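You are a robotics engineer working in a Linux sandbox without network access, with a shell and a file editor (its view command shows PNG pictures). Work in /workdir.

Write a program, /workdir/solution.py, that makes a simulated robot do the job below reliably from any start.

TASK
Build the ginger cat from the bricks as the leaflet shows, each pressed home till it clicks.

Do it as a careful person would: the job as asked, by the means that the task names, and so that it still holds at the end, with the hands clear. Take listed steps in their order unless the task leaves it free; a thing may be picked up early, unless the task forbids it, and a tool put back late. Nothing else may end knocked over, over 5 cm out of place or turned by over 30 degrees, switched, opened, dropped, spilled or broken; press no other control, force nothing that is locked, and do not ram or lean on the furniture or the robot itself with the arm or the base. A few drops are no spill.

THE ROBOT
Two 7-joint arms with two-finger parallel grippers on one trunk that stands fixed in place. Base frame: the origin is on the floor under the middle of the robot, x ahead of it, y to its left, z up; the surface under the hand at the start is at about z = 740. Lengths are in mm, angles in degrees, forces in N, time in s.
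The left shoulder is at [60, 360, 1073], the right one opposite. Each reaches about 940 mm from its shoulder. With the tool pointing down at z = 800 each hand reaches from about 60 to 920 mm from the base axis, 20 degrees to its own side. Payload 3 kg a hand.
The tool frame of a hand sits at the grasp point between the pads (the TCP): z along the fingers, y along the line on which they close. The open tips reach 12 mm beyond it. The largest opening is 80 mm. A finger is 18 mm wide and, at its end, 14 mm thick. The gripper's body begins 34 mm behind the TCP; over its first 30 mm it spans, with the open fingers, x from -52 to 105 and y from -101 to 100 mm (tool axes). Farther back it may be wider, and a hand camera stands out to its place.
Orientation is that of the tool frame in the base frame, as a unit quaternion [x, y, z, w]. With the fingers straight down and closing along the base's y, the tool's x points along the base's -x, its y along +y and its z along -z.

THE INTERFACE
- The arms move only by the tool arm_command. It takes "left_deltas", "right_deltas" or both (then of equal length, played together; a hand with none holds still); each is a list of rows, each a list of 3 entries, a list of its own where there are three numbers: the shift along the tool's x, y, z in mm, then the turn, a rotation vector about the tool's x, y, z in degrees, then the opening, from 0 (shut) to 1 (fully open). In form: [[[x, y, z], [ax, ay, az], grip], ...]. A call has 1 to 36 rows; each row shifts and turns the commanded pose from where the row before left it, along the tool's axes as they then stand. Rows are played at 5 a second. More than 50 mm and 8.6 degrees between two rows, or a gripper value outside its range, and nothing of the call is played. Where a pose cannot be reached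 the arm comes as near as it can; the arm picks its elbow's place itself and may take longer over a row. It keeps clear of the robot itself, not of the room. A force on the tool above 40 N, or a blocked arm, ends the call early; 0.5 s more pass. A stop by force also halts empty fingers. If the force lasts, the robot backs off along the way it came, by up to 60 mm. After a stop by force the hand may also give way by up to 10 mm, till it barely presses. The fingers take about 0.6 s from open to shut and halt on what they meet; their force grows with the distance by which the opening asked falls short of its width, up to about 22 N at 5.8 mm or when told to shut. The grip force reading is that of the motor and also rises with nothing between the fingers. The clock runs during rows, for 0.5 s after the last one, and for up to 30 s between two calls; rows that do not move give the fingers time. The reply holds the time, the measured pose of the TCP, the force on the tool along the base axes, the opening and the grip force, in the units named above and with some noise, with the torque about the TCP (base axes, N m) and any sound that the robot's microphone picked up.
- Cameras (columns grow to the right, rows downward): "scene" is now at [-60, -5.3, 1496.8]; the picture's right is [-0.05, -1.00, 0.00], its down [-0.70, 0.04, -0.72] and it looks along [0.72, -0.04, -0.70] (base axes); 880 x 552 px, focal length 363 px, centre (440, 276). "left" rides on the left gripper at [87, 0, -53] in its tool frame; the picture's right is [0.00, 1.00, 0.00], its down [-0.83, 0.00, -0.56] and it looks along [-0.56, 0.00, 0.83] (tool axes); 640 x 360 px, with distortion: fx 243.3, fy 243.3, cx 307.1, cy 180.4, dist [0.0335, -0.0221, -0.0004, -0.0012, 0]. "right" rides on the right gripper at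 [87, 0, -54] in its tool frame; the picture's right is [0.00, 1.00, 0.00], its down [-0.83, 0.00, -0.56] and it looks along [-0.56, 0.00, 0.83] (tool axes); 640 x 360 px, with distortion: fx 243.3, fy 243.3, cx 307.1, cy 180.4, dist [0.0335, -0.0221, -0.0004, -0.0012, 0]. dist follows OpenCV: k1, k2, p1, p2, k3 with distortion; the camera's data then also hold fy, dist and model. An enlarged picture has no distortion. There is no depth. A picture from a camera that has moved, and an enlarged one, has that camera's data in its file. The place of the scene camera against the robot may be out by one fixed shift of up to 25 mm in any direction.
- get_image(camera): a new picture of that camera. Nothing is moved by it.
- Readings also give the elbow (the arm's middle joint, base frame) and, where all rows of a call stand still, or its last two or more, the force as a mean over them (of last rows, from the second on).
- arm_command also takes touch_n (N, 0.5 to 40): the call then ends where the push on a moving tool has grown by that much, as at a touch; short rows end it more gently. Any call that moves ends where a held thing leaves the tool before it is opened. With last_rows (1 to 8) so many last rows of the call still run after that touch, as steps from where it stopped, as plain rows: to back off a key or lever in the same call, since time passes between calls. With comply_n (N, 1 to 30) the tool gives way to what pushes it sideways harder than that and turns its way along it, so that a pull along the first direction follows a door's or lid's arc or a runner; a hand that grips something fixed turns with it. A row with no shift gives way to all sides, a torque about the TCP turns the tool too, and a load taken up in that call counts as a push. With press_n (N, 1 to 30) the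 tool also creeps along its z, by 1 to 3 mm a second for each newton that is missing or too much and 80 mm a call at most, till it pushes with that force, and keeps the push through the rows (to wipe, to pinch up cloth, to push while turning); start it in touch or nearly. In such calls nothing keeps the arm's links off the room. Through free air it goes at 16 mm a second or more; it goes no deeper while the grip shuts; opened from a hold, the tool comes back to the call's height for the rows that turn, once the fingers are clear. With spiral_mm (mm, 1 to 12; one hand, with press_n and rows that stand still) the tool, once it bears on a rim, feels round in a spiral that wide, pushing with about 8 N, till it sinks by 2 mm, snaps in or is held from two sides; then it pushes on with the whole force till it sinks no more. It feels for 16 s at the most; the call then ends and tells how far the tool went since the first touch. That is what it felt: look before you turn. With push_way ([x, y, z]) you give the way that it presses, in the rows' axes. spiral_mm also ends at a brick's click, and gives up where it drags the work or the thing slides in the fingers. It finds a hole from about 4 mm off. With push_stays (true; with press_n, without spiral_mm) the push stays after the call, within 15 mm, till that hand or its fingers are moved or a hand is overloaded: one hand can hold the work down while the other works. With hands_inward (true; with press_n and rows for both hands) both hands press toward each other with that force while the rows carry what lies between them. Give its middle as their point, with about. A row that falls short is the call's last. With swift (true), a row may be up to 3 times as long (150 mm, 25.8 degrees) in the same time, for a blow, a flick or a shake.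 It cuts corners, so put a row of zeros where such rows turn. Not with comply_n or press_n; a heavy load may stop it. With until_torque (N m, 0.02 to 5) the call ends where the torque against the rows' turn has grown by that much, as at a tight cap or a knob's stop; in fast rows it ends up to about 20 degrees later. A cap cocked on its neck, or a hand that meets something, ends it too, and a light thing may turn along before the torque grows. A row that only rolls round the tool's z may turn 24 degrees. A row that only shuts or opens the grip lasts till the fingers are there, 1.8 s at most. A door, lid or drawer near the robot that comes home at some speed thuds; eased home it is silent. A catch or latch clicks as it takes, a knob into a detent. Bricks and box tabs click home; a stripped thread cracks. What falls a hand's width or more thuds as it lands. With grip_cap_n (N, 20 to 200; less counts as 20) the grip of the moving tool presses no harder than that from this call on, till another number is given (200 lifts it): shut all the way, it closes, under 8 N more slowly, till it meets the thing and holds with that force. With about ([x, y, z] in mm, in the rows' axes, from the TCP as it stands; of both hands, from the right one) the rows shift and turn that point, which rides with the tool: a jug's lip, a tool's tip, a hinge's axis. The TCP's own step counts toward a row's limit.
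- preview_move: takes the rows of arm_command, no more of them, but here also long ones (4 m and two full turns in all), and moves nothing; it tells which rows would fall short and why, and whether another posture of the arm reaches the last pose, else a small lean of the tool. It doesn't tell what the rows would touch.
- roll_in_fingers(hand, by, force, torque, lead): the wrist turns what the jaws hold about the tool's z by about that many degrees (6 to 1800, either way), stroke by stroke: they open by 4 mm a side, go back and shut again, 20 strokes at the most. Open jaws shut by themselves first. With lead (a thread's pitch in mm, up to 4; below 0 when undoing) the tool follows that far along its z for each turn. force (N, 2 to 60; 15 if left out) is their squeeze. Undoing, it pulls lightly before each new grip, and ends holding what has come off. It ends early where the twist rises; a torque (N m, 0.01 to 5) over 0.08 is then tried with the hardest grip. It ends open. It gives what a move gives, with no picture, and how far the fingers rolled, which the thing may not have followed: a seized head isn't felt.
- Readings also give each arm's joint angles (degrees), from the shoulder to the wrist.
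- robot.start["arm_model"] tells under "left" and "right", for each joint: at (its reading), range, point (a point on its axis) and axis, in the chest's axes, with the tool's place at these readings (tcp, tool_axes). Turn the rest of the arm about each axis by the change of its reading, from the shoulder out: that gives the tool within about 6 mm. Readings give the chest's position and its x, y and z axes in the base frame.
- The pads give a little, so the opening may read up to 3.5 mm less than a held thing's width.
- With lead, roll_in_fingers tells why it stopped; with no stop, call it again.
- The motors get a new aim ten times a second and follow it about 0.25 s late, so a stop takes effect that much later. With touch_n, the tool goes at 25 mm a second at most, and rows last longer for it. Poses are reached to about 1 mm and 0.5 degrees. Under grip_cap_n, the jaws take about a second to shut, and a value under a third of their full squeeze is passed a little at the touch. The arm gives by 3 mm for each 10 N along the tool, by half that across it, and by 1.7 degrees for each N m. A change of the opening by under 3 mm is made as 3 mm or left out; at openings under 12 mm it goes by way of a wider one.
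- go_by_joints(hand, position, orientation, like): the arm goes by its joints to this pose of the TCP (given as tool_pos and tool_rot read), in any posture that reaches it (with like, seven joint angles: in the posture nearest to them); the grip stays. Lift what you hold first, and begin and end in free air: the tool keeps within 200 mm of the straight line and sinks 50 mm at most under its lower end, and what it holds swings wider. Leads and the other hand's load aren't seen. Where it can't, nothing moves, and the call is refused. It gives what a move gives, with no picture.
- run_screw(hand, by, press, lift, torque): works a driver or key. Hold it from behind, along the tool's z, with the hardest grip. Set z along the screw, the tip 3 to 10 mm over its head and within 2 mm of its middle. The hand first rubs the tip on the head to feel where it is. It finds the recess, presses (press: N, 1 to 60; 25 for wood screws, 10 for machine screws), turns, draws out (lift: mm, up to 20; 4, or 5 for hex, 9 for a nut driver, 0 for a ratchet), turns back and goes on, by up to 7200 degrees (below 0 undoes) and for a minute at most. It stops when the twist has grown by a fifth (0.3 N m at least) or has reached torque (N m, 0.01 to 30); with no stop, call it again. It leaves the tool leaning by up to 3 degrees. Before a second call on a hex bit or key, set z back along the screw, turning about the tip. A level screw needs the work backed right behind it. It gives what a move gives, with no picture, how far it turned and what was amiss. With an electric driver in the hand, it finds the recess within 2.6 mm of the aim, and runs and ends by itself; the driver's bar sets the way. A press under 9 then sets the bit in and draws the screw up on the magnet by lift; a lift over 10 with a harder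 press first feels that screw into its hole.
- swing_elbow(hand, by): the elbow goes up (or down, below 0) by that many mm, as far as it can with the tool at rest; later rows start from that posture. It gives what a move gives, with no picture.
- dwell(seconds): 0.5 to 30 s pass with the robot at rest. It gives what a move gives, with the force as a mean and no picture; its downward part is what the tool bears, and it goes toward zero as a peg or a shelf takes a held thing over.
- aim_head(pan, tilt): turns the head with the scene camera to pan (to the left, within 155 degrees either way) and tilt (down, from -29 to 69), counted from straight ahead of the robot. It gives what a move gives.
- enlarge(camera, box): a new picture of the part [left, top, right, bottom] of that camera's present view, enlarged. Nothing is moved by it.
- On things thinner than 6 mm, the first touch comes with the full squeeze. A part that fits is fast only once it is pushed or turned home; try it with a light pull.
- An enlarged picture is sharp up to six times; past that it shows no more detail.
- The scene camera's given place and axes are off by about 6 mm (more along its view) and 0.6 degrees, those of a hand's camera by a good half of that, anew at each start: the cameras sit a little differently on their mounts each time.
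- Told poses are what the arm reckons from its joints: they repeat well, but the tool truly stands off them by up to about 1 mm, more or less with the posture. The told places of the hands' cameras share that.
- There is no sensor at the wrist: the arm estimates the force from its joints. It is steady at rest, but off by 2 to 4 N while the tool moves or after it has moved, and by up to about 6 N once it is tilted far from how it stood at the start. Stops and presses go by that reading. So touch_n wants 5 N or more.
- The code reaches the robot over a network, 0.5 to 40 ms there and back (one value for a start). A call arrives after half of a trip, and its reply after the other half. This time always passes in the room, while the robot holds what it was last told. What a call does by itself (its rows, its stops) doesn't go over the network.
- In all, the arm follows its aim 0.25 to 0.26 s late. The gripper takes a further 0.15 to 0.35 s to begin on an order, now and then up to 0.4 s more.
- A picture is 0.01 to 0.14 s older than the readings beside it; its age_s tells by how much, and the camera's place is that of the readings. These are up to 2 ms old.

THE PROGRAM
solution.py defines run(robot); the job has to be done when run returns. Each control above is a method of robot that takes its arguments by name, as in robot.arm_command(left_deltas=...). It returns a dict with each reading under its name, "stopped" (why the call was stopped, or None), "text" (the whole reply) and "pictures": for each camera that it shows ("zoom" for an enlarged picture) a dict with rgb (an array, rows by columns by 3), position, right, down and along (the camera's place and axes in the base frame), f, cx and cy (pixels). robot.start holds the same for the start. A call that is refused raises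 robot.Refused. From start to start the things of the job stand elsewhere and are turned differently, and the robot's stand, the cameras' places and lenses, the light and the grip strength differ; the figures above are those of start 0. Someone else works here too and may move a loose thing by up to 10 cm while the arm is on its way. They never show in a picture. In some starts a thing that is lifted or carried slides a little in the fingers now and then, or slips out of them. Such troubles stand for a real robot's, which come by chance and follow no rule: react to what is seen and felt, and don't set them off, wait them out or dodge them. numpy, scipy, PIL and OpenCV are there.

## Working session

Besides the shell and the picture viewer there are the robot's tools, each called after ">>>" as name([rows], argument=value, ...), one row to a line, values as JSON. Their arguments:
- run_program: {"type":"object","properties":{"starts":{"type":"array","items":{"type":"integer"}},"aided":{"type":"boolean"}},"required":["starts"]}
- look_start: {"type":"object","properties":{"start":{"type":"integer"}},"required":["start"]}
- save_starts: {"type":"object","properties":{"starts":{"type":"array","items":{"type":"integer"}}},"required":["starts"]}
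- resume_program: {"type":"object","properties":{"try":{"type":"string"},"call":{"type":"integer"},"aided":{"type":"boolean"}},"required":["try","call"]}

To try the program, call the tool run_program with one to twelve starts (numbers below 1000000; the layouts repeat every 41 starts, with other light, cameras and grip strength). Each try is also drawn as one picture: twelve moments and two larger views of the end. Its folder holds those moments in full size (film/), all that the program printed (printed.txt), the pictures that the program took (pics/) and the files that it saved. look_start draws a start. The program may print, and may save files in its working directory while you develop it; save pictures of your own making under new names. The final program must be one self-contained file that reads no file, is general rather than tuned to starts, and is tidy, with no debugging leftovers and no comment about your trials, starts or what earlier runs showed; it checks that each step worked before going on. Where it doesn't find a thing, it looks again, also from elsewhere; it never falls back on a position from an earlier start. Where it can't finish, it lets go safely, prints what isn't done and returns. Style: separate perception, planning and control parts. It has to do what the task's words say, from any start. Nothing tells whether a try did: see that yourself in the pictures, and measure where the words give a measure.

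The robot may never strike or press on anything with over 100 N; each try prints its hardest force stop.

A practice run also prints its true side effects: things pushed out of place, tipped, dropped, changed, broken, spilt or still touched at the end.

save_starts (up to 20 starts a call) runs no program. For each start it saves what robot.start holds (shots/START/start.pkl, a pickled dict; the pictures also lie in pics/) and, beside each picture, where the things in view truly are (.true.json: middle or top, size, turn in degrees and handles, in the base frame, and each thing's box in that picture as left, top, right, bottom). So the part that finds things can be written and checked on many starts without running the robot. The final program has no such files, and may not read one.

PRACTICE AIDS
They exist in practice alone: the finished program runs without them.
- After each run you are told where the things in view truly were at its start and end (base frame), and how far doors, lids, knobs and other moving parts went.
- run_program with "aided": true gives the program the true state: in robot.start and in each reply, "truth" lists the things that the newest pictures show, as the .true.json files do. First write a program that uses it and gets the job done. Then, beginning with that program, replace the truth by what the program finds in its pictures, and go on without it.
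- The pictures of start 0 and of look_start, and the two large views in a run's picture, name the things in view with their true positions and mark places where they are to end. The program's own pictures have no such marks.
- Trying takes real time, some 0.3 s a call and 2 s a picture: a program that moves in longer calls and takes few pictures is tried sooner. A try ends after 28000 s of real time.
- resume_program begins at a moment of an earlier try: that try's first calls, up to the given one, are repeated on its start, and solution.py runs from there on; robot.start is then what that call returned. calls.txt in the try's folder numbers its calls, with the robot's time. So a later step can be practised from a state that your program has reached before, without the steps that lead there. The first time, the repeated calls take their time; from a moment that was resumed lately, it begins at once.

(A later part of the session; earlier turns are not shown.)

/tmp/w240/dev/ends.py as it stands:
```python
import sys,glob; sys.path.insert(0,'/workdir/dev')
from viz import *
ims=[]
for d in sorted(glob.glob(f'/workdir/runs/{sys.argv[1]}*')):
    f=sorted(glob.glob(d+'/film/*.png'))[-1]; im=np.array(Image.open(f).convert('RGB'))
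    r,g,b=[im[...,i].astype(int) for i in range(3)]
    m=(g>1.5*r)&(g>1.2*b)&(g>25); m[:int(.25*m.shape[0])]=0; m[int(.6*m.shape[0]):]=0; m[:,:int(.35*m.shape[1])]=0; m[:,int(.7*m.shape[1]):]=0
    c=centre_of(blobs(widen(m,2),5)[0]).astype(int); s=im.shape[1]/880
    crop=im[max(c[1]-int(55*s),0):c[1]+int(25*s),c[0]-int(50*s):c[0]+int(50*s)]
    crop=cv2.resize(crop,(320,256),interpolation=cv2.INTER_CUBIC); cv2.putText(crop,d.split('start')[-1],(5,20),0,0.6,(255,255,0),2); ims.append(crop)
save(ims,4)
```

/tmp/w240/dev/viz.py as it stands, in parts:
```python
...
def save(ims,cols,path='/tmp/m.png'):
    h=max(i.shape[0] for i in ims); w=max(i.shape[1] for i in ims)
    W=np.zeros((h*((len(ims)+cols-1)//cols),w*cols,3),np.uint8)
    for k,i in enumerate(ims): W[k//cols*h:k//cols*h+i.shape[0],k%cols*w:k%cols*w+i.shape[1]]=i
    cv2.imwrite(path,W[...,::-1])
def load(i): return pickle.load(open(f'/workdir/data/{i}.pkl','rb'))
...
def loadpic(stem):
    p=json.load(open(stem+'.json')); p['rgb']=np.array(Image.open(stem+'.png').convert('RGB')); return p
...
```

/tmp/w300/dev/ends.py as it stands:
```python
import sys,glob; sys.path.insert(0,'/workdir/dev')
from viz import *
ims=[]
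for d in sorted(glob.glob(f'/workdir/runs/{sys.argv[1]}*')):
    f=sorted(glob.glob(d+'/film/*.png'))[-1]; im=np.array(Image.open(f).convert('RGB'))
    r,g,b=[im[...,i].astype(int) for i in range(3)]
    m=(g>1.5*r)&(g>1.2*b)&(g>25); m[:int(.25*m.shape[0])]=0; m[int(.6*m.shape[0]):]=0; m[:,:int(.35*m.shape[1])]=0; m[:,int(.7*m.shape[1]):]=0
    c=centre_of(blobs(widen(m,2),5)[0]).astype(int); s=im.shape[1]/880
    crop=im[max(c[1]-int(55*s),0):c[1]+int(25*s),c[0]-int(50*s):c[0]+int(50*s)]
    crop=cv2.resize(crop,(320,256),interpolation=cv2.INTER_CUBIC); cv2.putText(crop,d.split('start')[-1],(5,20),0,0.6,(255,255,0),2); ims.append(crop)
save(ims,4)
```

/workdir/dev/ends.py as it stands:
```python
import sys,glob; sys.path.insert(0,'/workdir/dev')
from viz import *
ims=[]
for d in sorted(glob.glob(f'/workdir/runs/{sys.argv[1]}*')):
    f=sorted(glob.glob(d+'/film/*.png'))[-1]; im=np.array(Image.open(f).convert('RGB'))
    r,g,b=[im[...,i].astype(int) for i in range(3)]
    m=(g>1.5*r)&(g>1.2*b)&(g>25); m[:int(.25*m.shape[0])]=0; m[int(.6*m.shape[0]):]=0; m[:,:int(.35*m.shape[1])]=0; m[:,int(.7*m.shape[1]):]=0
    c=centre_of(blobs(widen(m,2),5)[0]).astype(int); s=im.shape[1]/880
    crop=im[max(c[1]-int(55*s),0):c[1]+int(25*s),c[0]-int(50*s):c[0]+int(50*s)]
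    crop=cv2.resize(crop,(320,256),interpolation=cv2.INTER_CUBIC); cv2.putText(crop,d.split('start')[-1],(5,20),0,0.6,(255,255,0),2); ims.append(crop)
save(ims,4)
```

>>> run_program(starts=[38,39,40,135,266,1004])

```text
start 38: the program ran to its end; ended at 924 s after 490 calls; force stops 0; side effects: none; picture: runs/039_start38/film.png
truly, at the start (base frame, mm): green base plate middle [697.0, -107.0, 745.0], turned -113.0 degrees; white two-by-two brick middle [714.0, -252.0, 752.0], turned 73.0 degrees; white two-by-two brick middle [811.0, -387.0, 752.0], turned -69.0 degrees; orange two-by-two brick middle [681.0, -498.0, 752.0], turned -92.0 degrees; orange two-by-two brick middle [735.0, 48.0, 752.0], turned -68.0 degrees; orange two-by-six brick middle [883.0, -289.0, 752.0], turned 70.0 degrees; orange two-by-three brick middle [843.0, 55.0, 752.0], turned -69.0 degrees; brown two-by-two brick middle [891.0, -160.0, 752.0], turned -118.0 degrees; white two-by-two brick middle [775.0, -284.0, 752.0], turned 102.0 degrees; orange two-by-two building tile middle [713.0, -317.0, 743.0], turned 52.0 degrees; red two-by-two building plate middle [735.0, -376.0, 745.0], turned -121.0 degrees; brown one-by-two brick middle [588.0, -254.0, 752.0], turned -112.0 degrees; white two-by-four brick middle [732.0, 190.0, 752.0], turned -95.0 degrees; orange one-by-two brick middle [571.0, -65.0, 752.0], turned -77.0 degrees; orange two-by-two brick middle [862.0, 134.0, 752.0], turned 101.0 degrees; green one-by-two brick middle [703.0, 111.0, 752.0], turned -115.0 degrees
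truly, at the end (base frame, mm): green base plate middle [684.0, -106.0, 745.0], turned -112.0 degrees; white two-by-two brick middle [696.0, -77.0, 758.0], turned 68.0 degrees; white two-by-two brick middle [672.0, -136.0, 816.0], turned -22.0 degrees; orange two-by-two brick middle [672.0, -136.0, 777.0], turned -112.0 degrees; orange two-by-two brick middle [696.0, -77.0, 777.0], turned -22.0 degrees; orange two-by-six brick middle [684.0, -106.0, 797.0], turned 68.0 degrees; orange two-by-three brick middle [699.0, -69.0, 816.0], turned 68.0 degrees; brown two-by-two brick middle [684.0, -106.0, 816.0], turned -112.0 degrees; white two-by-two brick middle [672.0, -136.0, 758.0], turned 68.0 degrees; orange two-by-two building tile middle [690.0, -91.0, 827.0], turned 68.0 degrees; red two-by-two building plate middle [672.0, -136.0, 829.0], turned -112.0 degrees; brown one-by-two brick middle [705.0, -54.0, 835.0], turned -22.0 degrees; white two-by-four brick middle [672.0, -136.0, 841.0], turned -112.0 degrees; orange one-by-two brick middle [705.0, -54.0, 854.0], turned -22.0 degrees; orange two-by-two brick middle [672.0, -136.0, 861.0], turned 68.0 degrees; green one-by-two brick middle [681.0, -114.0, 861.0], turned -22.0 degrees
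The cat is built.

start 39: the program ran to its end; ended at 873 s after 469 calls; force stops 0; side effects: none; picture: runs/039_start39/film.png
truly, at the start (base frame, mm): green base plate middle [722.0, -127.0, 745.0], turned -75.0 degrees; white two-by-two brick middle [729.0, -275.0, 752.0], turned 87.0 degrees; white two-by-two brick middle [724.0, -427.0, 752.0], turned -87.0 degrees; orange two-by-two brick middle [652.0, -456.0, 752.0], turned -87.0 degrees; orange two-by-two brick middle [810.0, 89.0, 752.0], turned -70.0 degrees; orange two-by-six brick middle [784.0, -372.0, 752.0], turned 97.0 degrees; orange two-by-three brick middle [730.0, 109.0, 752.0], turned -73.0 degrees; brown two-by-two brick middle [845.0, -217.0, 752.0], turned -57.0 degrees; white two-by-two brick middle [596.0, -220.0, 752.0], turned 119.0 degrees; orange two-by-two building tile middle [661.0, -292.0, 743.0], turned 112.0 degrees; red two-by-two building plate middle [723.0, -351.0, 745.0], turned -77.0 degrees; brown one-by-two brick middle [614.0, -156.0, 752.0], turned -69.0 degrees; white two-by-four brick middle [730.0, 187.0, 752.0], turned -108.0 degrees; orange one-by-two brick middle [576.0, 13.0, 752.0], turned -112.0 degrees; orange two-by-two brick middle [850.0, 158.0, 752.0], turned 95.0 degrees; green one-by-two brick middle [604.0, 72.0, 752.0], turned -68.0 degrees
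truly, at the end (base frame, mm): green base plate middle [713.0, -121.0, 745.0], turned -73.0 degrees; white two-by-two brick middle [703.0, -90.0, 758.0], turned 107.0 degrees; white two-by-two brick middle [722.0, -152.0, 816.0], turned -73.0 degrees; orange two-by-two brick middle [703.0, -90.0, 777.0], turned -73.0 degrees; orange two-by-two brick middle [722.0, -151.0, 777.0], turned 17.0 degrees; orange two-by-six brick middle [713.0, -121.0, 797.0], turned 107.0 degrees; orange two-by-three brick middle [701.0, -83.0, 816.0], turned -73.0 degrees; brown two-by-two brick middle [713.0, -121.0, 816.0], turned -73.0 degrees; white two-by-two brick middle [722.0, -151.0, 758.0], turned -163.0 degrees; orange two-by-two building tile middle [708.0, -106.0, 827.0], turned -163.0 degrees; red two-by-two building plate middle [722.0, -152.0, 829.0], turned -73.0 degrees; brown one-by-two brick middle [696.0, -67.0, 835.0], turned 17.0 degrees; white two-by-four brick middle [722.0, -152.0, 841.0], turned -73.0 degrees; orange one-by-two brick middle [696.0, -67.0, 854.0], turned 17.0 degrees; orange two-by-two brick middle [722.0, -152.0, 861.0], turned 107.0 degrees; green one-by-two brick middle [715.0, -129.0, 861.0], turned -163.0 degrees
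The cat is built.

start 40: the program ran to its end; ended at 798 s after 435 calls; force stops 0; side effects: none; picture: runs/039_start40/film.png
truly, at the start (base frame, mm): green base plate middle [762.0, -139.0, 745.0], turned -119.0 degrees; white two-by-two brick middle [727.0, -274.0, 752.0], turned 77.0 degrees; white two-by-two brick middle [721.0, -385.0, 752.0], turned -82.0 degrees; orange two-by-two brick middle [629.0, -475.0, 752.0], turned -117.0 degrees; orange two-by-two brick middle [752.0, 18.0, 752.0], turned -54.0 degrees; orange two-by-six brick middle [824.0, -371.0, 752.0], turned 80.0 degrees; orange two-by-three brick middle [644.0, -15.0, 752.0], turned -84.0 degrees; brown two-by-two brick middle [780.0, -283.0, 752.0], turned -96.0 degrees; white two-by-two brick middle [614.0, -324.0, 752.0], turned 65.0 degrees; orange two-by-two building tile middle [648.0, -395.0, 743.0], turned 66.0 degrees; red two-by-two building plate middle [743.0, -333.0, 745.0], turned -92.0 degrees; brown one-by-two brick middle [628.0, -254.0, 752.0], turned -78.0 degrees; white two-by-four brick middle [723.0, 188.0, 752.0], turned -102.0 degrees; orange one-by-two brick middle [608.0, 98.0, 752.0], turned -66.0 degrees; orange two-by-two brick middle [874.0, 52.0, 752.0], turned 76.0 degrees; green one-by-two brick middle [649.0, 131.0, 752.0], turned -90.0 degrees
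truly, at the end (base frame, mm): green base plate middle [749.0, -137.0, 745.0], turned -117.0 degrees; white two-by-two brick middle [764.0, -109.0, 758.0], turned 153.0 degrees; white two-by-two brick middle [734.0, -166.0, 816.0], turned -117.0 degrees; orange two-by-two brick middle [735.0, -167.0, 861.0], turned -117.0 degrees; orange two-by-two brick middle [734.0, -166.0, 777.0], turned -28.0 degrees; orange two-by-six brick middle [749.0, -138.0, 797.0], turned 63.0 degrees; orange two-by-three brick middle [768.0, -102.0, 816.0], turned -118.0 degrees; brown two-by-two brick middle [749.0, -138.0, 816.0], turned -117.0 degrees; white two-by-two brick middle [734.0, -166.0, 758.0], turned 63.0 degrees; orange two-by-two building tile middle [757.0, -123.0, 827.0], turned 63.0 degrees; red two-by-two building plate middle [735.0, -166.0, 829.0], turned -117.0 degrees; brown one-by-two brick middle [775.0, -88.0, 835.0], turned -27.0 degrees; white two-by-four brick middle [735.0, -166.0, 841.0], turned -117.0 degrees; orange one-by-two brick middle [775.0, -88.0, 854.0], turned -27.0 degrees; orange two-by-two brick middle [764.0, -109.0, 777.0], turned 63.0 degrees; green one-by-two brick middle [724.0, -188.0, 861.0], turned -27.0 degrees
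The cat is built.

start 135: the program ran to its end; ended at 952 s after 511 calls; force stops 0; side effects: none; picture: runs/039_start135/film.png
truly, at the start (base frame, mm): green base plate middle [724.0, -126.0, 745.0], turned -72.0 degrees; white two-by-two brick middle [592.0, -190.0, 752.0], turned 64.0 degrees; white two-by-two brick middle [777.0, -389.0, 752.0], turned -112.0 degrees; orange two-by-two brick middle [729.0, -447.0, 752.0], turned -112.0 degrees; orange two-by-two brick middle [717.0, 34.0, 752.0], turned -75.0 degrees; orange two-by-six brick middle [855.0, -299.0, 752.0], turned 107.0 degrees; orange two-by-three brick middle [854.0, 122.0, 752.0], turned -118.0 degrees; brown two-by-two brick middle [869.0, -179.0, 752.0], turned -65.0 degrees; white two-by-two brick middle [720.0, -268.0, 752.0], turned 67.0 degrees; orange two-by-two building tile middle [627.0, -373.0, 743.0], turned 103.0 degrees; red two-by-two building plate middle [640.0, -291.0, 745.0], turned -65.0 degrees; brown one-by-two brick middle [579.0, -260.0, 752.0], turned -103.0 degrees; white two-by-four brick middle [709.0, 171.0, 752.0], turned -80.0 degrees; orange one-by-two brick middle [696.0, 104.0, 752.0], turned -97.0 degrees; orange two-by-two brick middle [817.0, 37.0, 752.0], turned 98.0 degrees; green one-by-two brick middle [653.0, 81.0, 752.0], turned -85.0 degrees
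truly, at the end (base frame, mm): green base plate middle [717.0, -129.0, 745.0], turned -70.0 degrees; white two-by-two brick middle [728.0, -159.0, 758.0], turned 110.0 degrees; white two-by-two brick middle [728.0, -159.0, 816.0], turned -70.0 degrees; orange two-by-two brick middle [728.0, -159.0, 777.0], turned -70.0 degrees; orange two-by-two brick middle [706.0, -99.0, 777.0], turned -70.0 degrees; orange two-by-six brick middle [717.0, -129.0, 797.0], turned 110.0 degrees; orange two-by-three brick middle [704.0, -91.0, 816.0], turned 110.0 degrees; brown two-by-two brick middle [717.0, -129.0, 816.0], turned -70.0 degrees; white two-by-two brick middle [706.0, -99.0, 758.0], turned 110.0 degrees; orange two-by-two building tile middle [712.0, -114.0, 826.0], turned 110.0 degrees; red two-by-two building plate middle [728.0, -159.0, 829.0], turned 20.0 degrees; brown one-by-two brick middle [698.0, -76.0, 835.0], turned 20.0 degrees; white two-by-four brick middle [728.0, -159.0, 841.0], turned -70.0 degrees; orange one-by-two brick middle [698.0, -77.0, 854.0], turned 20.0 degrees; orange two-by-two brick middle [728.0, -159.0, 861.0], turned 20.0 degrees; green one-by-two brick middle [720.0, -137.0, 861.0], turned 20.0 degrees
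The cat is built.

start 266: the program ran to its end; ended at 843 s after 464 calls; force stops 0; side effects: none; picture: runs/039_start266/film.png
truly, at the start (base frame, mm): green base plate middle [742.0, -82.0, 745.0], turned -120.0 degrees; white two-by-two brick middle [709.0, -256.0, 752.0], turned 78.0 degrees; white two-by-two brick middle [737.0, -414.0, 752.0], turned -80.0 degrees; orange two-by-two brick middle [662.0, -501.0, 752.0], turned -115.0 degrees; orange two-by-two brick middle [868.0, 77.0, 752.0], turned -111.0 degrees; orange two-by-six brick middle [810.0, -354.0, 752.0], turned 98.0 degrees; orange two-by-three brick middle [696.0, 117.0, 752.0], turned -104.0 degrees; brown two-by-two brick middle [785.0, -231.0, 752.0], turned -73.0 degrees; white two-by-two brick middle [591.0, -254.0, 752.0], turned 106.0 degrees; orange two-by-two building tile middle [598.0, -337.0, 743.0], turned 65.0 degrees; red two-by-two building plate middle [724.0, -310.0, 745.0], turned -82.0 degrees; brown one-by-two brick middle [651.0, -296.0, 752.0], turned -111.0 degrees; white two-by-four brick middle [596.0, 93.0, 752.0], turned -68.0 degrees; orange one-by-two brick middle [761.0, 58.0, 752.0], turned -116.0 degrees; orange two-by-two brick middle [761.0, 164.0, 752.0], turned 80.0 degrees; green one-by-two brick middle [606.0, 26.0, 752.0], turned -89.0 degrees
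truly, at the end (base frame, mm): green base plate middle [725.0, -82.0, 745.0], turned -117.0 degrees; white two-by-two brick middle [740.0, -54.0, 758.0], turned 63.0 degrees; white two-by-two brick middle [711.0, -110.0, 816.0], turned -117.0 degrees; orange two-by-two brick middle [711.0, -110.0, 777.0], turned -117.0 degrees; orange two-by-two brick middle [740.0, -54.0, 777.0], turned -117.0 degrees; orange two-by-six brick middle [725.0, -82.0, 797.0], turned 63.0 degrees; orange two-by-three brick middle [744.0, -47.0, 816.0], turned -117.0 degrees; brown two-by-two brick middle [725.0, -82.0, 816.0], turned -27.0 degrees; white two-by-two brick middle [711.0, -110.0, 758.0], turned 153.0 degrees; orange two-by-two building tile middle [733.0, -68.0, 827.0], turned 63.0 degrees; red two-by-two building plate middle [711.0, -110.0, 829.0], turned -117.0 degrees; brown one-by-two brick middle [751.0, -32.0, 835.0], turned -27.0 degrees; white two-by-four brick middle [710.0, -110.0, 841.0], turned -117.0 degrees; orange one-by-two brick middle [751.0, -32.0, 854.0], turned -27.0 degrees; orange two-by-two brick middle [710.0, -110.0, 861.0], turned 63.0 degrees; green one-by-two brick middle [721.0, -89.0, 861.0], turned -27.0 degrees
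The cat is built.

start 1004: the program ran to its end; ended at 831 s after 455 calls; force stops 0; side effects: none; picture: runs/039_start1004/film.png
truly, at the start (base frame, mm): green base plate middle [742.0, -82.0, 745.0], turned -120.0 degrees; white two-by-two brick middle [709.0, -256.0, 752.0], turned 78.0 degrees; white two-by-two brick middle [737.0, -414.0, 752.0], turned -80.0 degrees; orange two-by-two brick middle [662.0, -501.0, 752.0], turned -115.0 degrees; orange two-by-two brick middle [868.0, 77.0, 752.0], turned -111.0 degrees; orange two-by-six brick middle [810.0, -354.0, 752.0], turned 98.0 degrees; orange two-by-three brick middle [697.0, 117.0, 752.0], turned -104.0 degrees; brown two-by-two brick middle [785.0, -231.0, 752.0], turned -73.0 degrees; white two-by-two brick middle [591.0, -254.0, 752.0], turned 106.0 degrees; orange two-by-two building tile middle [598.0, -338.0, 743.0], turned 65.0 degrees; red two-by-two building plate middle [724.0, -311.0, 745.0], turned -82.0 degrees; brown one-by-two brick middle [651.0, -296.0, 752.0], turned -111.0 degrees; white two-by-four brick middle [596.0, 92.0, 752.0], turned -68.0 degrees; orange one-by-two brick middle [761.0, 58.0, 752.0], turned -116.0 degrees; orange two-by-two brick middle [761.0, 164.0, 752.0], turned 80.0 degrees; green one-by-two brick middle [606.0, 25.0, 752.0], turned -89.0 degrees
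truly, at the end (base frame, mm): green base plate middle [727.0, -82.0, 745.0], turned -117.0 degrees; white two-by-two brick middle [741.0, -53.0, 758.0], turned 63.0 degrees; white two-by-two brick middle [712.0, -111.0, 816.0], turned -117.0 degrees; orange two-by-two brick middle [712.0, -110.0, 777.0], turned -117.0 degrees; orange two-by-two brick middle [741.0, -53.0, 777.0], turned -117.0 degrees; orange two-by-six brick middle [727.0, -82.0, 796.0], turned 63.0 degrees; orange two-by-three brick middle [745.0, -46.0, 816.0], turned -117.0 degrees; brown two-by-two brick middle [727.0, -82.0, 816.0], turned -27.0 degrees; white two-by-two brick middle [712.0, -110.0, 758.0], turned 153.0 degrees; orange two-by-two building tile middle [734.0, -68.0, 826.0], turned 63.0 degrees; red two-by-two building plate middle [712.0, -111.0, 828.0], turned -117.0 degrees; brown one-by-two brick middle [752.0, -32.0, 835.0], turned -27.0 degrees; white two-by-four brick middle [712.0, -111.0, 841.0], turned -117.0 degrees; orange one-by-two brick middle [752.0, -32.0, 854.0], turned 153.0 degrees; orange two-by-two brick middle [712.0, -111.0, 861.0], turned 63.0 degrees; green one-by-two brick middle [723.0, -89.0, 861.0], turned -27.0 degrees
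The cat is built.
```

```bash
cd /workdir; python3 dev/ends.py '03[89]'; ls runs/038_start34 runs/038_start34/film; ls runs/038_start34/pics | head -8; for d in runs/03[89]*; do echo $d $(ls $d/pics | grep "png\|jpg" | wc -l) "printed:" $(cat $d/printed.txt); done; head -5 runs/038_start34/calls.txt; cat $(ls runs/038_start34/pics/*.json | tail -1) | cut -c1-600
```

```text
runs/038_start34:
calls.txt
film
film.png
pics
printed.txt
solution.py

runs/038_start34/film:
00_0s.png
01_41s.png
02_70s.png
03_122s.png
04_174s.png
05_243s.png
06_300s.png
07_412s.png
08_570s.png
09_744s.png
10_828s.png
11_954s.png
000_left.json
000_left.png
000_right.json
000_right.png
000_scene.json
000_scene.png
003_zoom.json
003_zoom.png
runs/038_start32 112 printed: The cat is built.
runs/038_start33 111 printed: The cat is built.
runs/038_start34 115 printed: The cat is built.
runs/038_start35 109 printed: The cat is built.
runs/038_start36 115 printed: The cat is built.
runs/038_start37 111 printed: The cat is built.
runs/039_start1004 109 printed: The cat is built.
runs/039_start135 118 printed: The cat is built.
runs/039_start266 111 printed: The cat is built.
runs/039_start38 110 printed: The cat is built.
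runs/039_start39 110 printed: The cat is built.
runs/039_start40 108 printed: The cat is built.
1 2.7 s arm_command
2 4.8 s arm_command
3 4.8 s enlarge
4 6.9 s enlarge
5 10.8 s arm_command
{"position": [743.2, -211.3, 990.5], "right": [-0.9482, -0.3175, 0.001], "down": [-0.2619, 0.7838, 0.5629], "along": [-0.1795, 0.5336, -0.8264], "f": 587.1, "cx": 311.3, "cy": 214.8, "age_s": 0.052}
```

View /tmp/m.png

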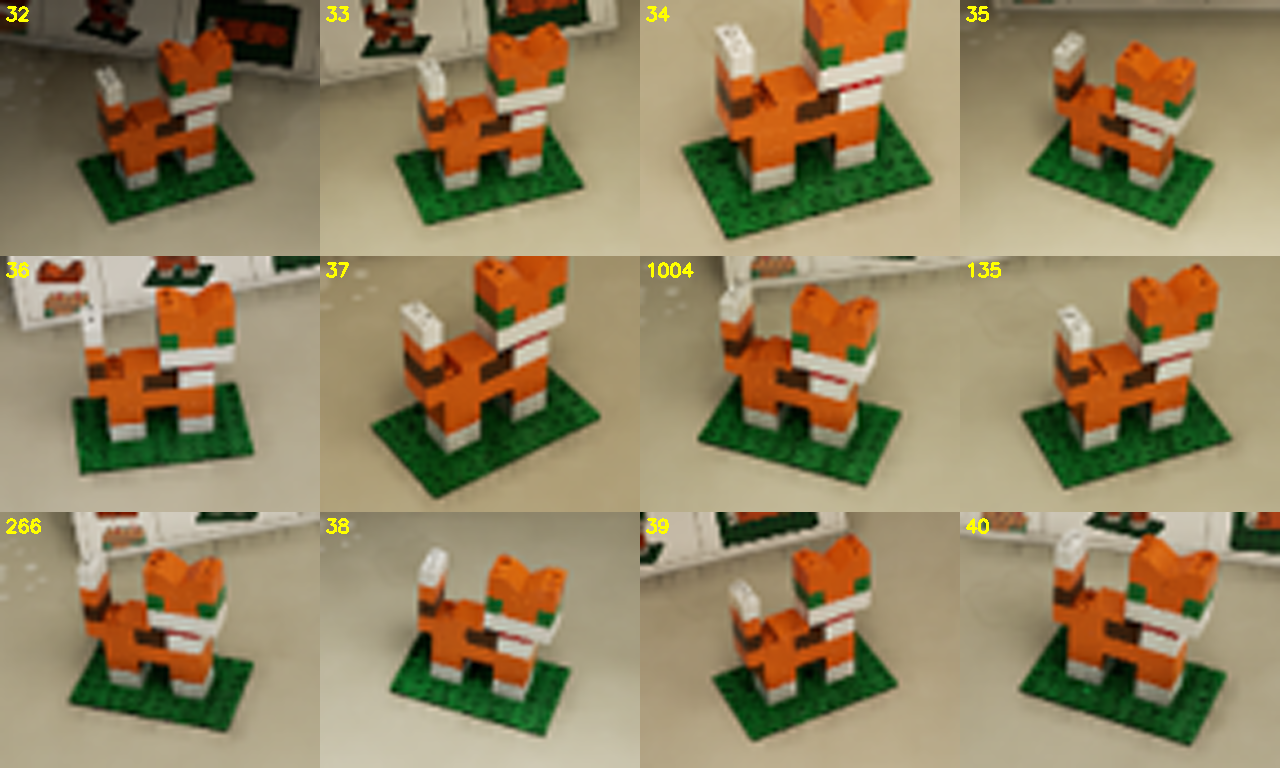

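```bash
cd /workdir/dev; cat > t35.py <<'E'
from viz import *
import glob
ims=[]
for d in sorted(glob.glob('/workdir/runs/03[89]*')):
    js=sorted(glob.glob(d+'/pics/*_zoom.json')); info=[(int(j.split('/')[-1].split('_')[0]),json.load(open(j))) for j in js]
    scene=[n for n,p in info if p['position'][2]>1300]
    calls=[l.split() for l in open(d+'/calls.txt')]
    print(d.split('/')[-1],'scene looks',scene,'hand looks',len(info)-len(scene),'other',sorted(set(c[3] for c in calls if len(c)>3)), [' '.join(c) for c in calls if len(c)>4][:5])
    im=cv2.resize(loadpic(js[-1][:-5])['rgb'],(480,270),interpolation=cv2.INTER_AREA); cv2.putText(im,d.split('start')[-1],(5,20),0,0.6,(255,255,0),2); ims.append(im)
save(ims,3)
E
python3 t35.py
```

```text
038_start32 scene looks [4, 5, 32, 33, 34, 35, 36, 38, 39, 40] hand looks 99 other ['arm_command', 'enlarge', 'preview_move', 'swing_elbow'] []
038_start33 scene looks [4, 5, 32, 33, 34, 35, 36] hand looks 101 other ['arm_command', 'enlarge', 'preview_move', 'swing_elbow'] []
038_start34 scene looks [3, 4, 32, 33, 34, 36, 37, 38, 39, 41] hand looks 102 other ['arm_command', 'enlarge', 'preview_move', 'swing_elbow'] []
038_start35 scene looks [4, 5, 32, 33, 34, 35, 36] hand looks 99 other ['arm_command', 'enlarge', 'preview_move', 'swing_elbow'] []
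038_start36 scene looks [3, 4, 31, 32, 33, 34, 35, 37, 38, 39] hand looks 102 other ['arm_command', 'enlarge', 'preview_move', 'swing_elbow'] []
038_start37 scene looks [4, 5, 32, 33, 34, 35, 36, 37, 39, 40] hand looks 98 other ['arm_command', 'enlarge', 'preview_move', 'swing_elbow'] []
039_start1004 scene looks [3, 4, 31, 32, 33, 34, 35, 36, 38, 39] hand looks 96 other ['arm_command', 'enlarge', 'preview_move', 'swing_elbow'] []
039_start135 scene looks [4, 5, 32, 33, 34, 35, 36, 401, 402, 403, 404, 405] hand looks 103 other ['arm_command', 'enlarge', 'preview_move', 'swing_elbow'] []
039_start266 scene looks [4, 5, 32, 33, 34, 35, 36, 37, 39, 40] hand looks 98 other ['arm_command', 'enlarge', 'preview_move', 'swing_elbow'] []
039_start38 scene looks [4, 5, 32, 33, 34, 35, 36] hand looks 100 other ['arm_command', 'enlarge', 'preview_move', 'swing_elbow'] []
039_start39 scene looks [4, 5, 32, 33, 34, 35, 36, 37, 39, 40] hand looks 97 other ['arm_command', 'enlarge', 'preview_move', 'swing_elbow'] []
039_start40 scene looks [4, 5, 32, 33, 34, 35, 36, 37, 39, 40] hand looks 95 other ['arm_command', 'enlarge', 'preview_move', 'swing_elbow'] []
```

View /tmp/m.png

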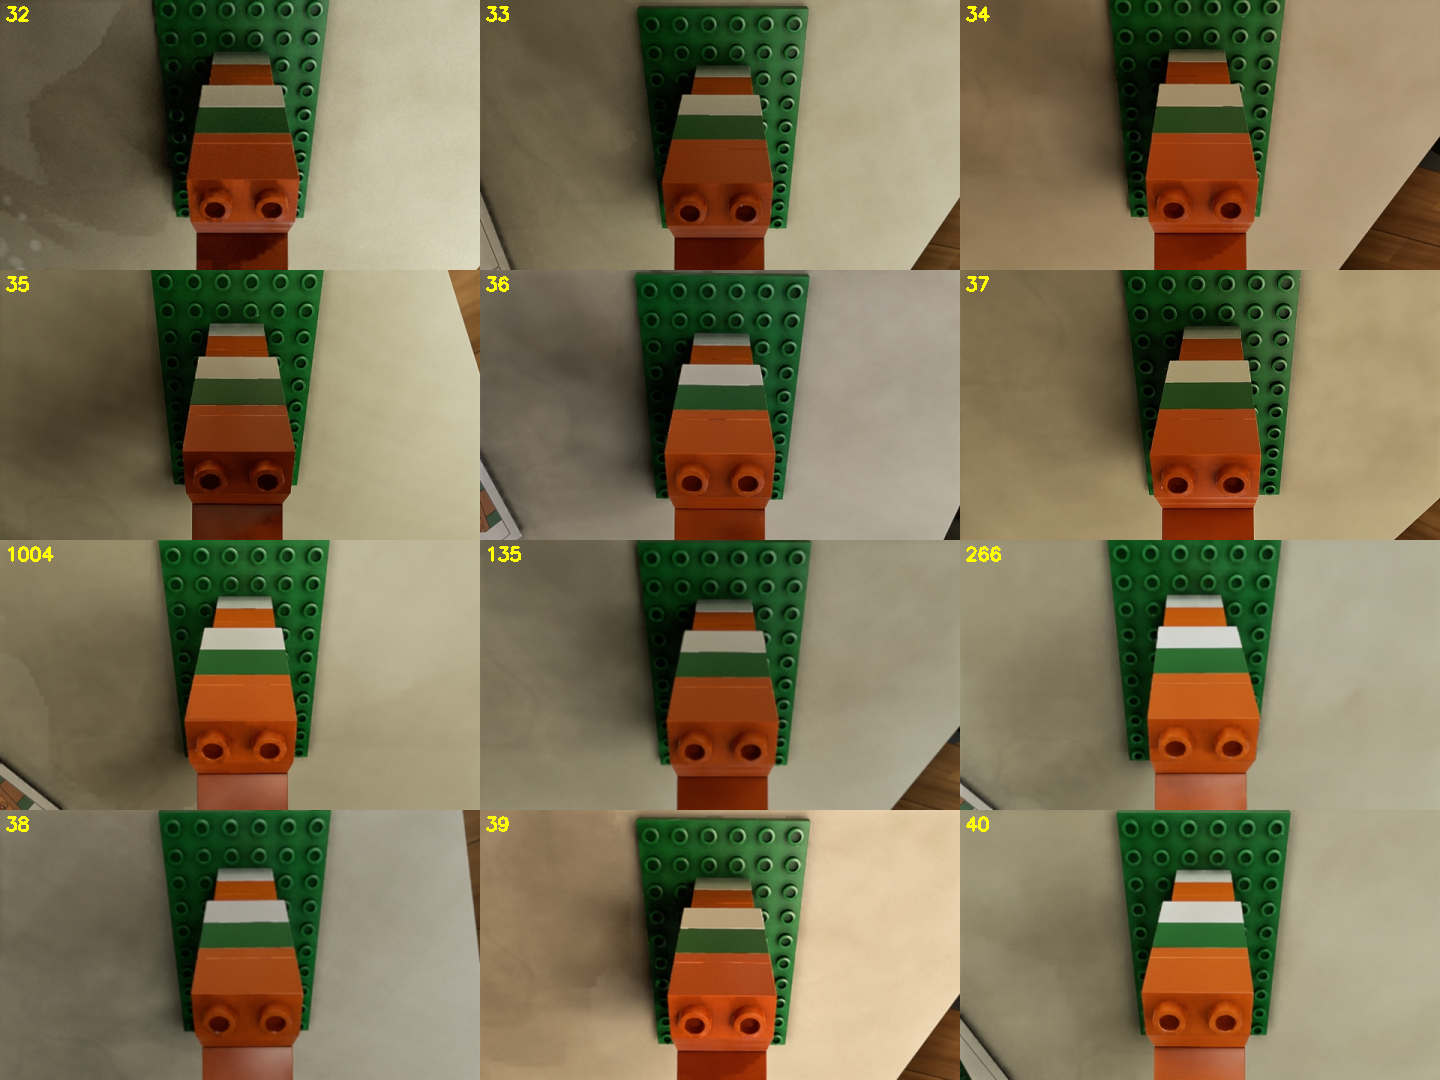

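```bash
cd /workdir/dev; cat > t36.py <<'E'
from viz import *
import glob
d='/workdir/runs/039_start135'
js=[j for j in sorted(glob.glob(d+'/pics/*_zoom.json')) if 378<=int(j.split('/')[-1].split('_')[0])<=425]
ims=[]
for j in js:
    im=cv2.resize(loadpic(j[:-5])['rgb'],(400,225),interpolation=cv2.INTER_AREA); cv2.putText(im,j.split('/')[-1][:3],(5,20),0,0.6,(255,255,0),2); ims.append(im)
save(ims,4)
ims=[]
for d in sorted(glob.glob('/workdir/runs/03[89]*')):
    for j in sorted(glob.glob(d+'/pics/*_zoom.json')):
        n=int(j.split('/')[-1].split('_')[0]); p=json.load(open(j))
        if n>41 and p['position'][2]<1300 and p['f']<300:
            im=cv2.resize(loadpic(j[:-5])['rgb'],(320,180),interpolation=cv2.INTER_AREA); cv2.putText(im,d.split('start')[-1]+':%d'%n,(5,20),0,0.6,(255,255,0),2); ims.append(im)
print(len(ims)); save(ims[:35],5,'/tmp/n.png')
E
python3 t36.py; sed -n 385,402p ../runs/039_start135/calls.txt | tr '\n' ';'
```

```text
17
385 693.2 s arm_command;386 695.0 s arm_command;387 698.5 s arm_command;388 703.2 s arm_command;389 703.2 s enlarge;390 704.5 s arm_command;391 707.0 s arm_command;392 708.5 s arm_command;393 713.9 s arm_command;394 713.9 s enlarge;395 716.0 s arm_command;396 716.0 s enlarge;397 722.2 s arm_command;398 724.0 s arm_command;399 725.3 s arm_command;400 726.6 s arm_command;401 727.7 s arm_command;402 729.1 s arm_command;
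```

View /tmp/m.png

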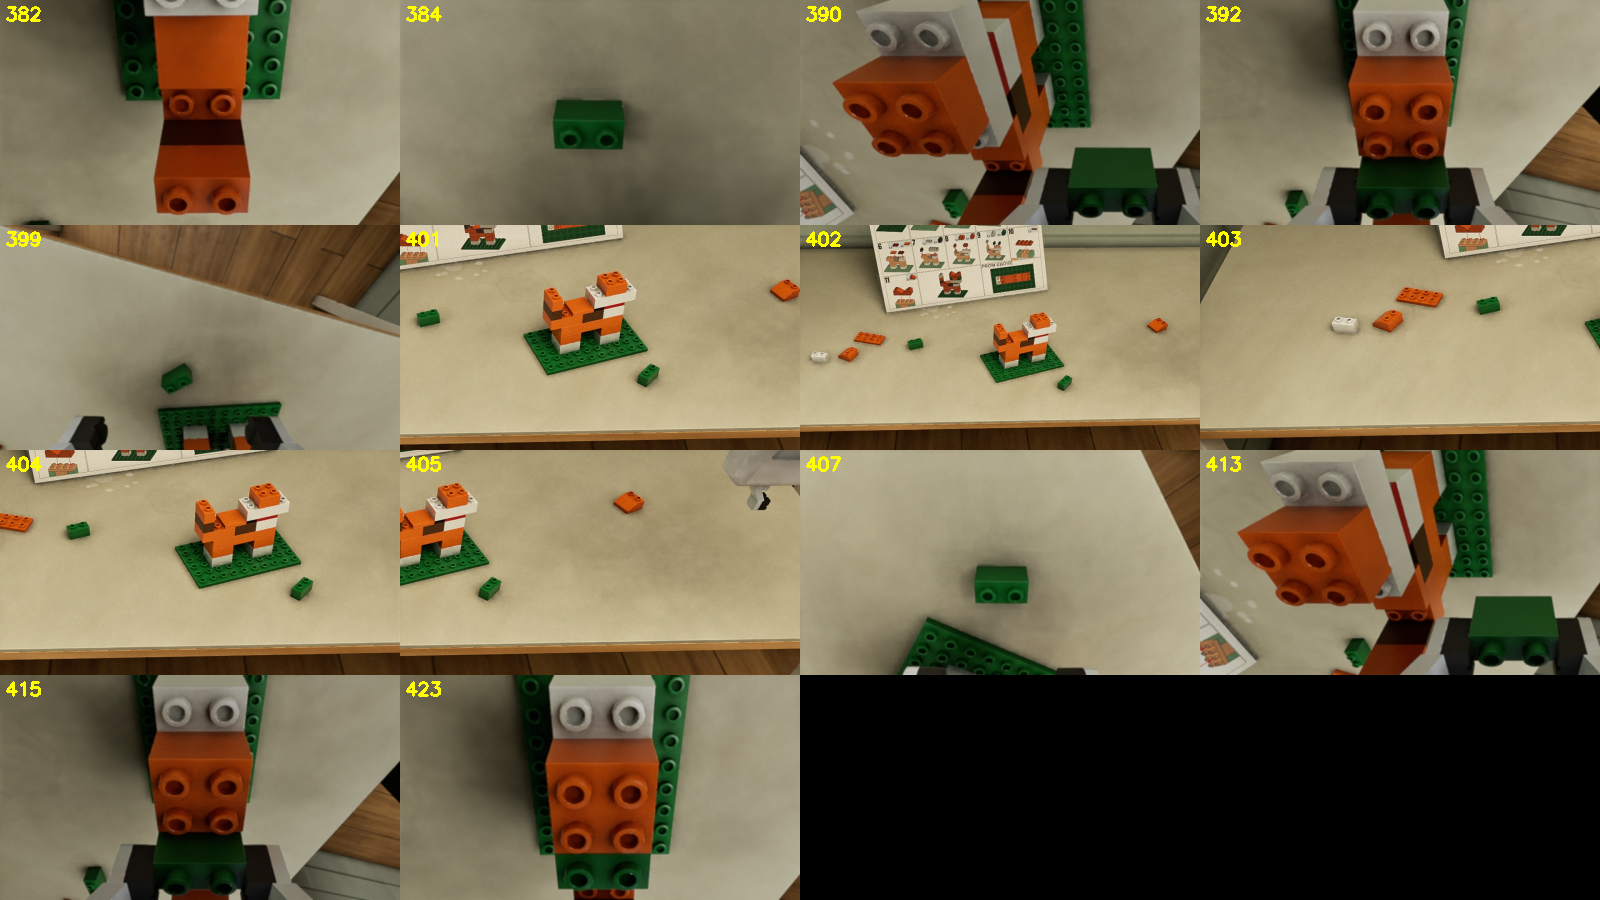

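View /tmp/n.png

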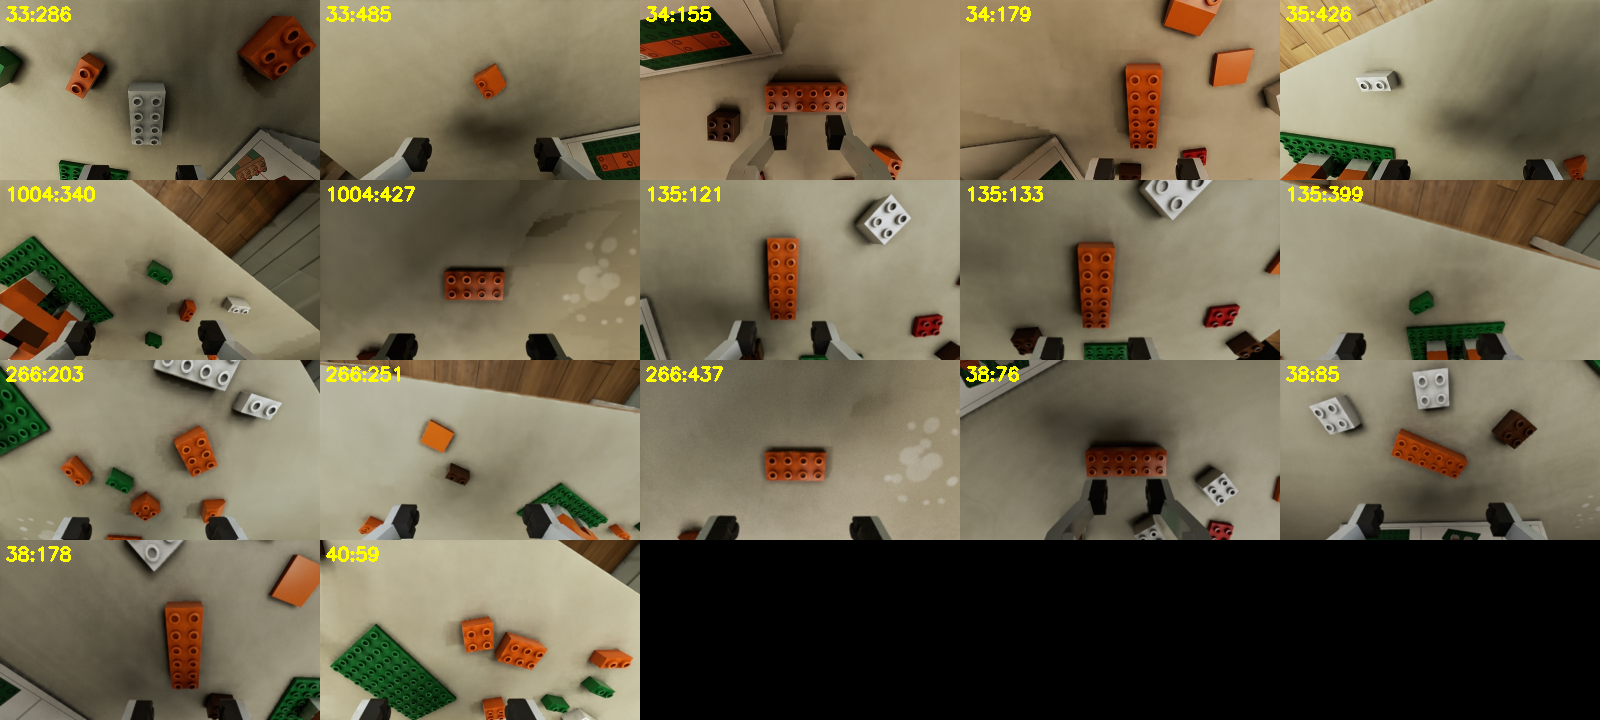

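```bash
cd /workdir/dev; cat > t37.py <<'E'
from viz import *
import glob
ims=[]
for run,n in (('038_start33',485),('038_start35',426),('039_start1004',340),('039_start1004',427),('039_start266',203),('039_start266',251),('039_start266',437),('039_start40',59)):
    js=sorted(glob.glob(f'/workdir/runs/{run}/pics/*_zoom.json')); ns=[int(j.split('/')[-1].split('_')[0]) for j in js]; i=ns.index(n)
    for k in range(i-2,i+3):
        im=cv2.resize(loadpic(js[k][:-5])['rgb'],(300,169),interpolation=cv2.INTER_AREA); cv2.putText(im,run.split('start')[-1]+':%d'%ns[k],(5,20),0,0.6,(255,255,0),2); ims.append(im)
save(ims,5)
E
python3 t37.py; md5sum ../solution.py /tmp/final_v2.py
```

```text
fd0efcfbb8ea2e300b9cf53f36915c14  ../solution.py
fd0efcfbb8ea2e300b9cf53f36915c14  /tmp/final_v2.py
```

View /tmp/m.png

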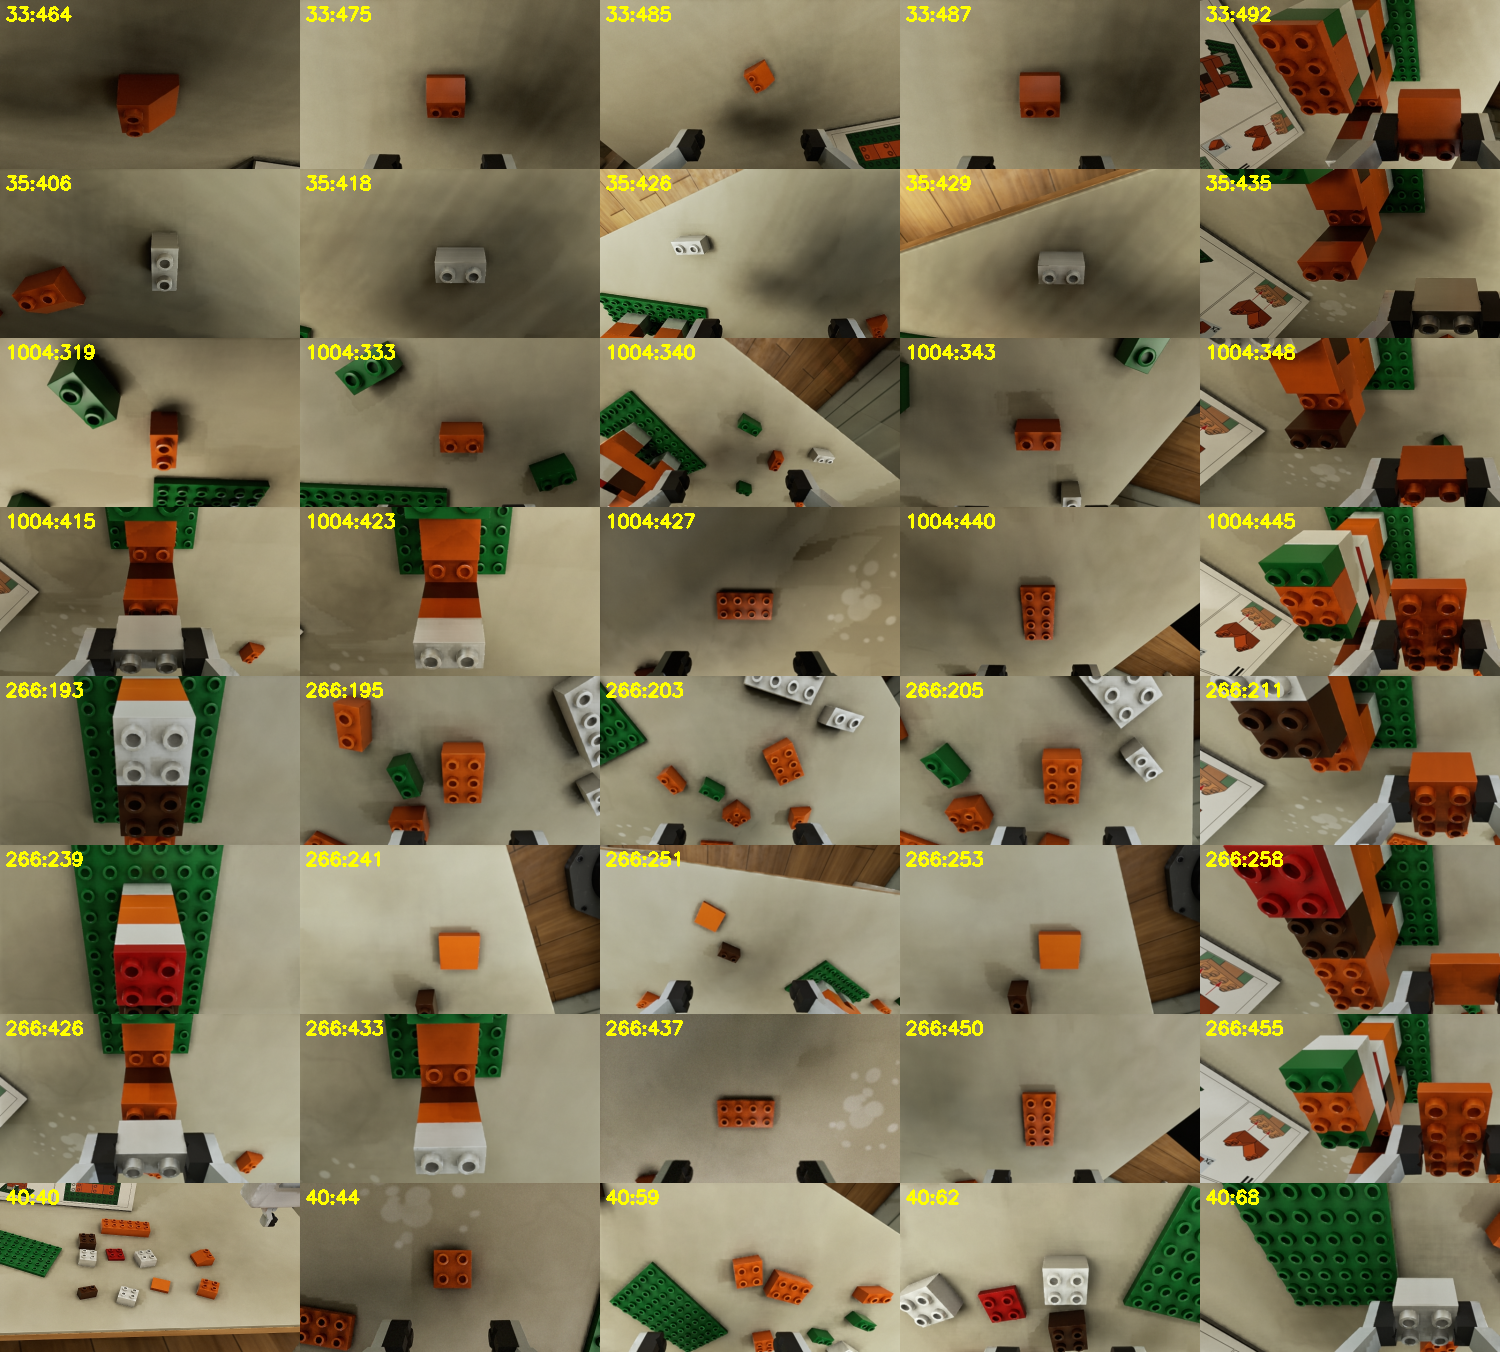

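```bash
cd /workdir; python3 - <<'E'
import glob,json
for d in sorted(glob.glob('runs/03[89]*')):
    js=sorted(glob.glob(d+'/pics/*_zoom.json')); ns=[int(j.split('/')[-1].split('_')[0]) for j in js]
    calls=[l.split() for l in open(d+'/calls.txt')]; en=[int(c[0]) for c in calls if c[3]=='enlarge']
    for run,n in (('038_start33',485),('038_start35',426),('039_start1004',340),('039_start266',203),('039_start266',251),('039_start40',59)):
        if d.endswith(run):
            i=ns.index(n); print(run,len(ns),len(en),' '.join('%s:%s%s'%(c[0],c[1],'' if c[3]=='arm_command' else c[3][0]) for c in calls[en[i-1]-1:en[i]]))
E
cat > solution.py <<'E'
def run(robot):
    r = robot.start
    print({k: r.get(k) for k in ("clock", "stopped", "heard", "left_tool_pos", "left_opening", "right_tool_pos", "right_opening")})
E
```

```text
038_start33 108 108 424:786.6e 425:788.0 426:790.5 427:791.8 428:793.5 429:794.6 430:796.2 431:797.9 432:800.2 433:800.2e
038_start35 106 106 369:674.8e 370:676.0 371:678.5 372:680.0 373:681.7 374:683.4 375:688.3 376:691.4 377:691.4e
039_start1004 106 106 291:522.6e 292:524.0 293:526.5 294:528.2 295:529.7 296:531.4 297:533.9 298:534.0e
039_start266 108 108 163:290.8e 164:292.4 165:294.9 166:296.6 167:298.1 168:299.8 169:301.8 170:301.8e
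039_start266 108 108 205:361.7e 206:363.1 207:365.6 208:367.1 209:369.1 210:370.2 211:371.9 212:373.7 213:376.2 214:376.2e
039_start40 105 105 35:62.7e 36:63.1p 37:64.2 38:66.8 39:68.1 40:68.1p 41:71.4 42:72.5 43:74.2 44:76.0 45:82.7 46:86.2 47:86.2e
```

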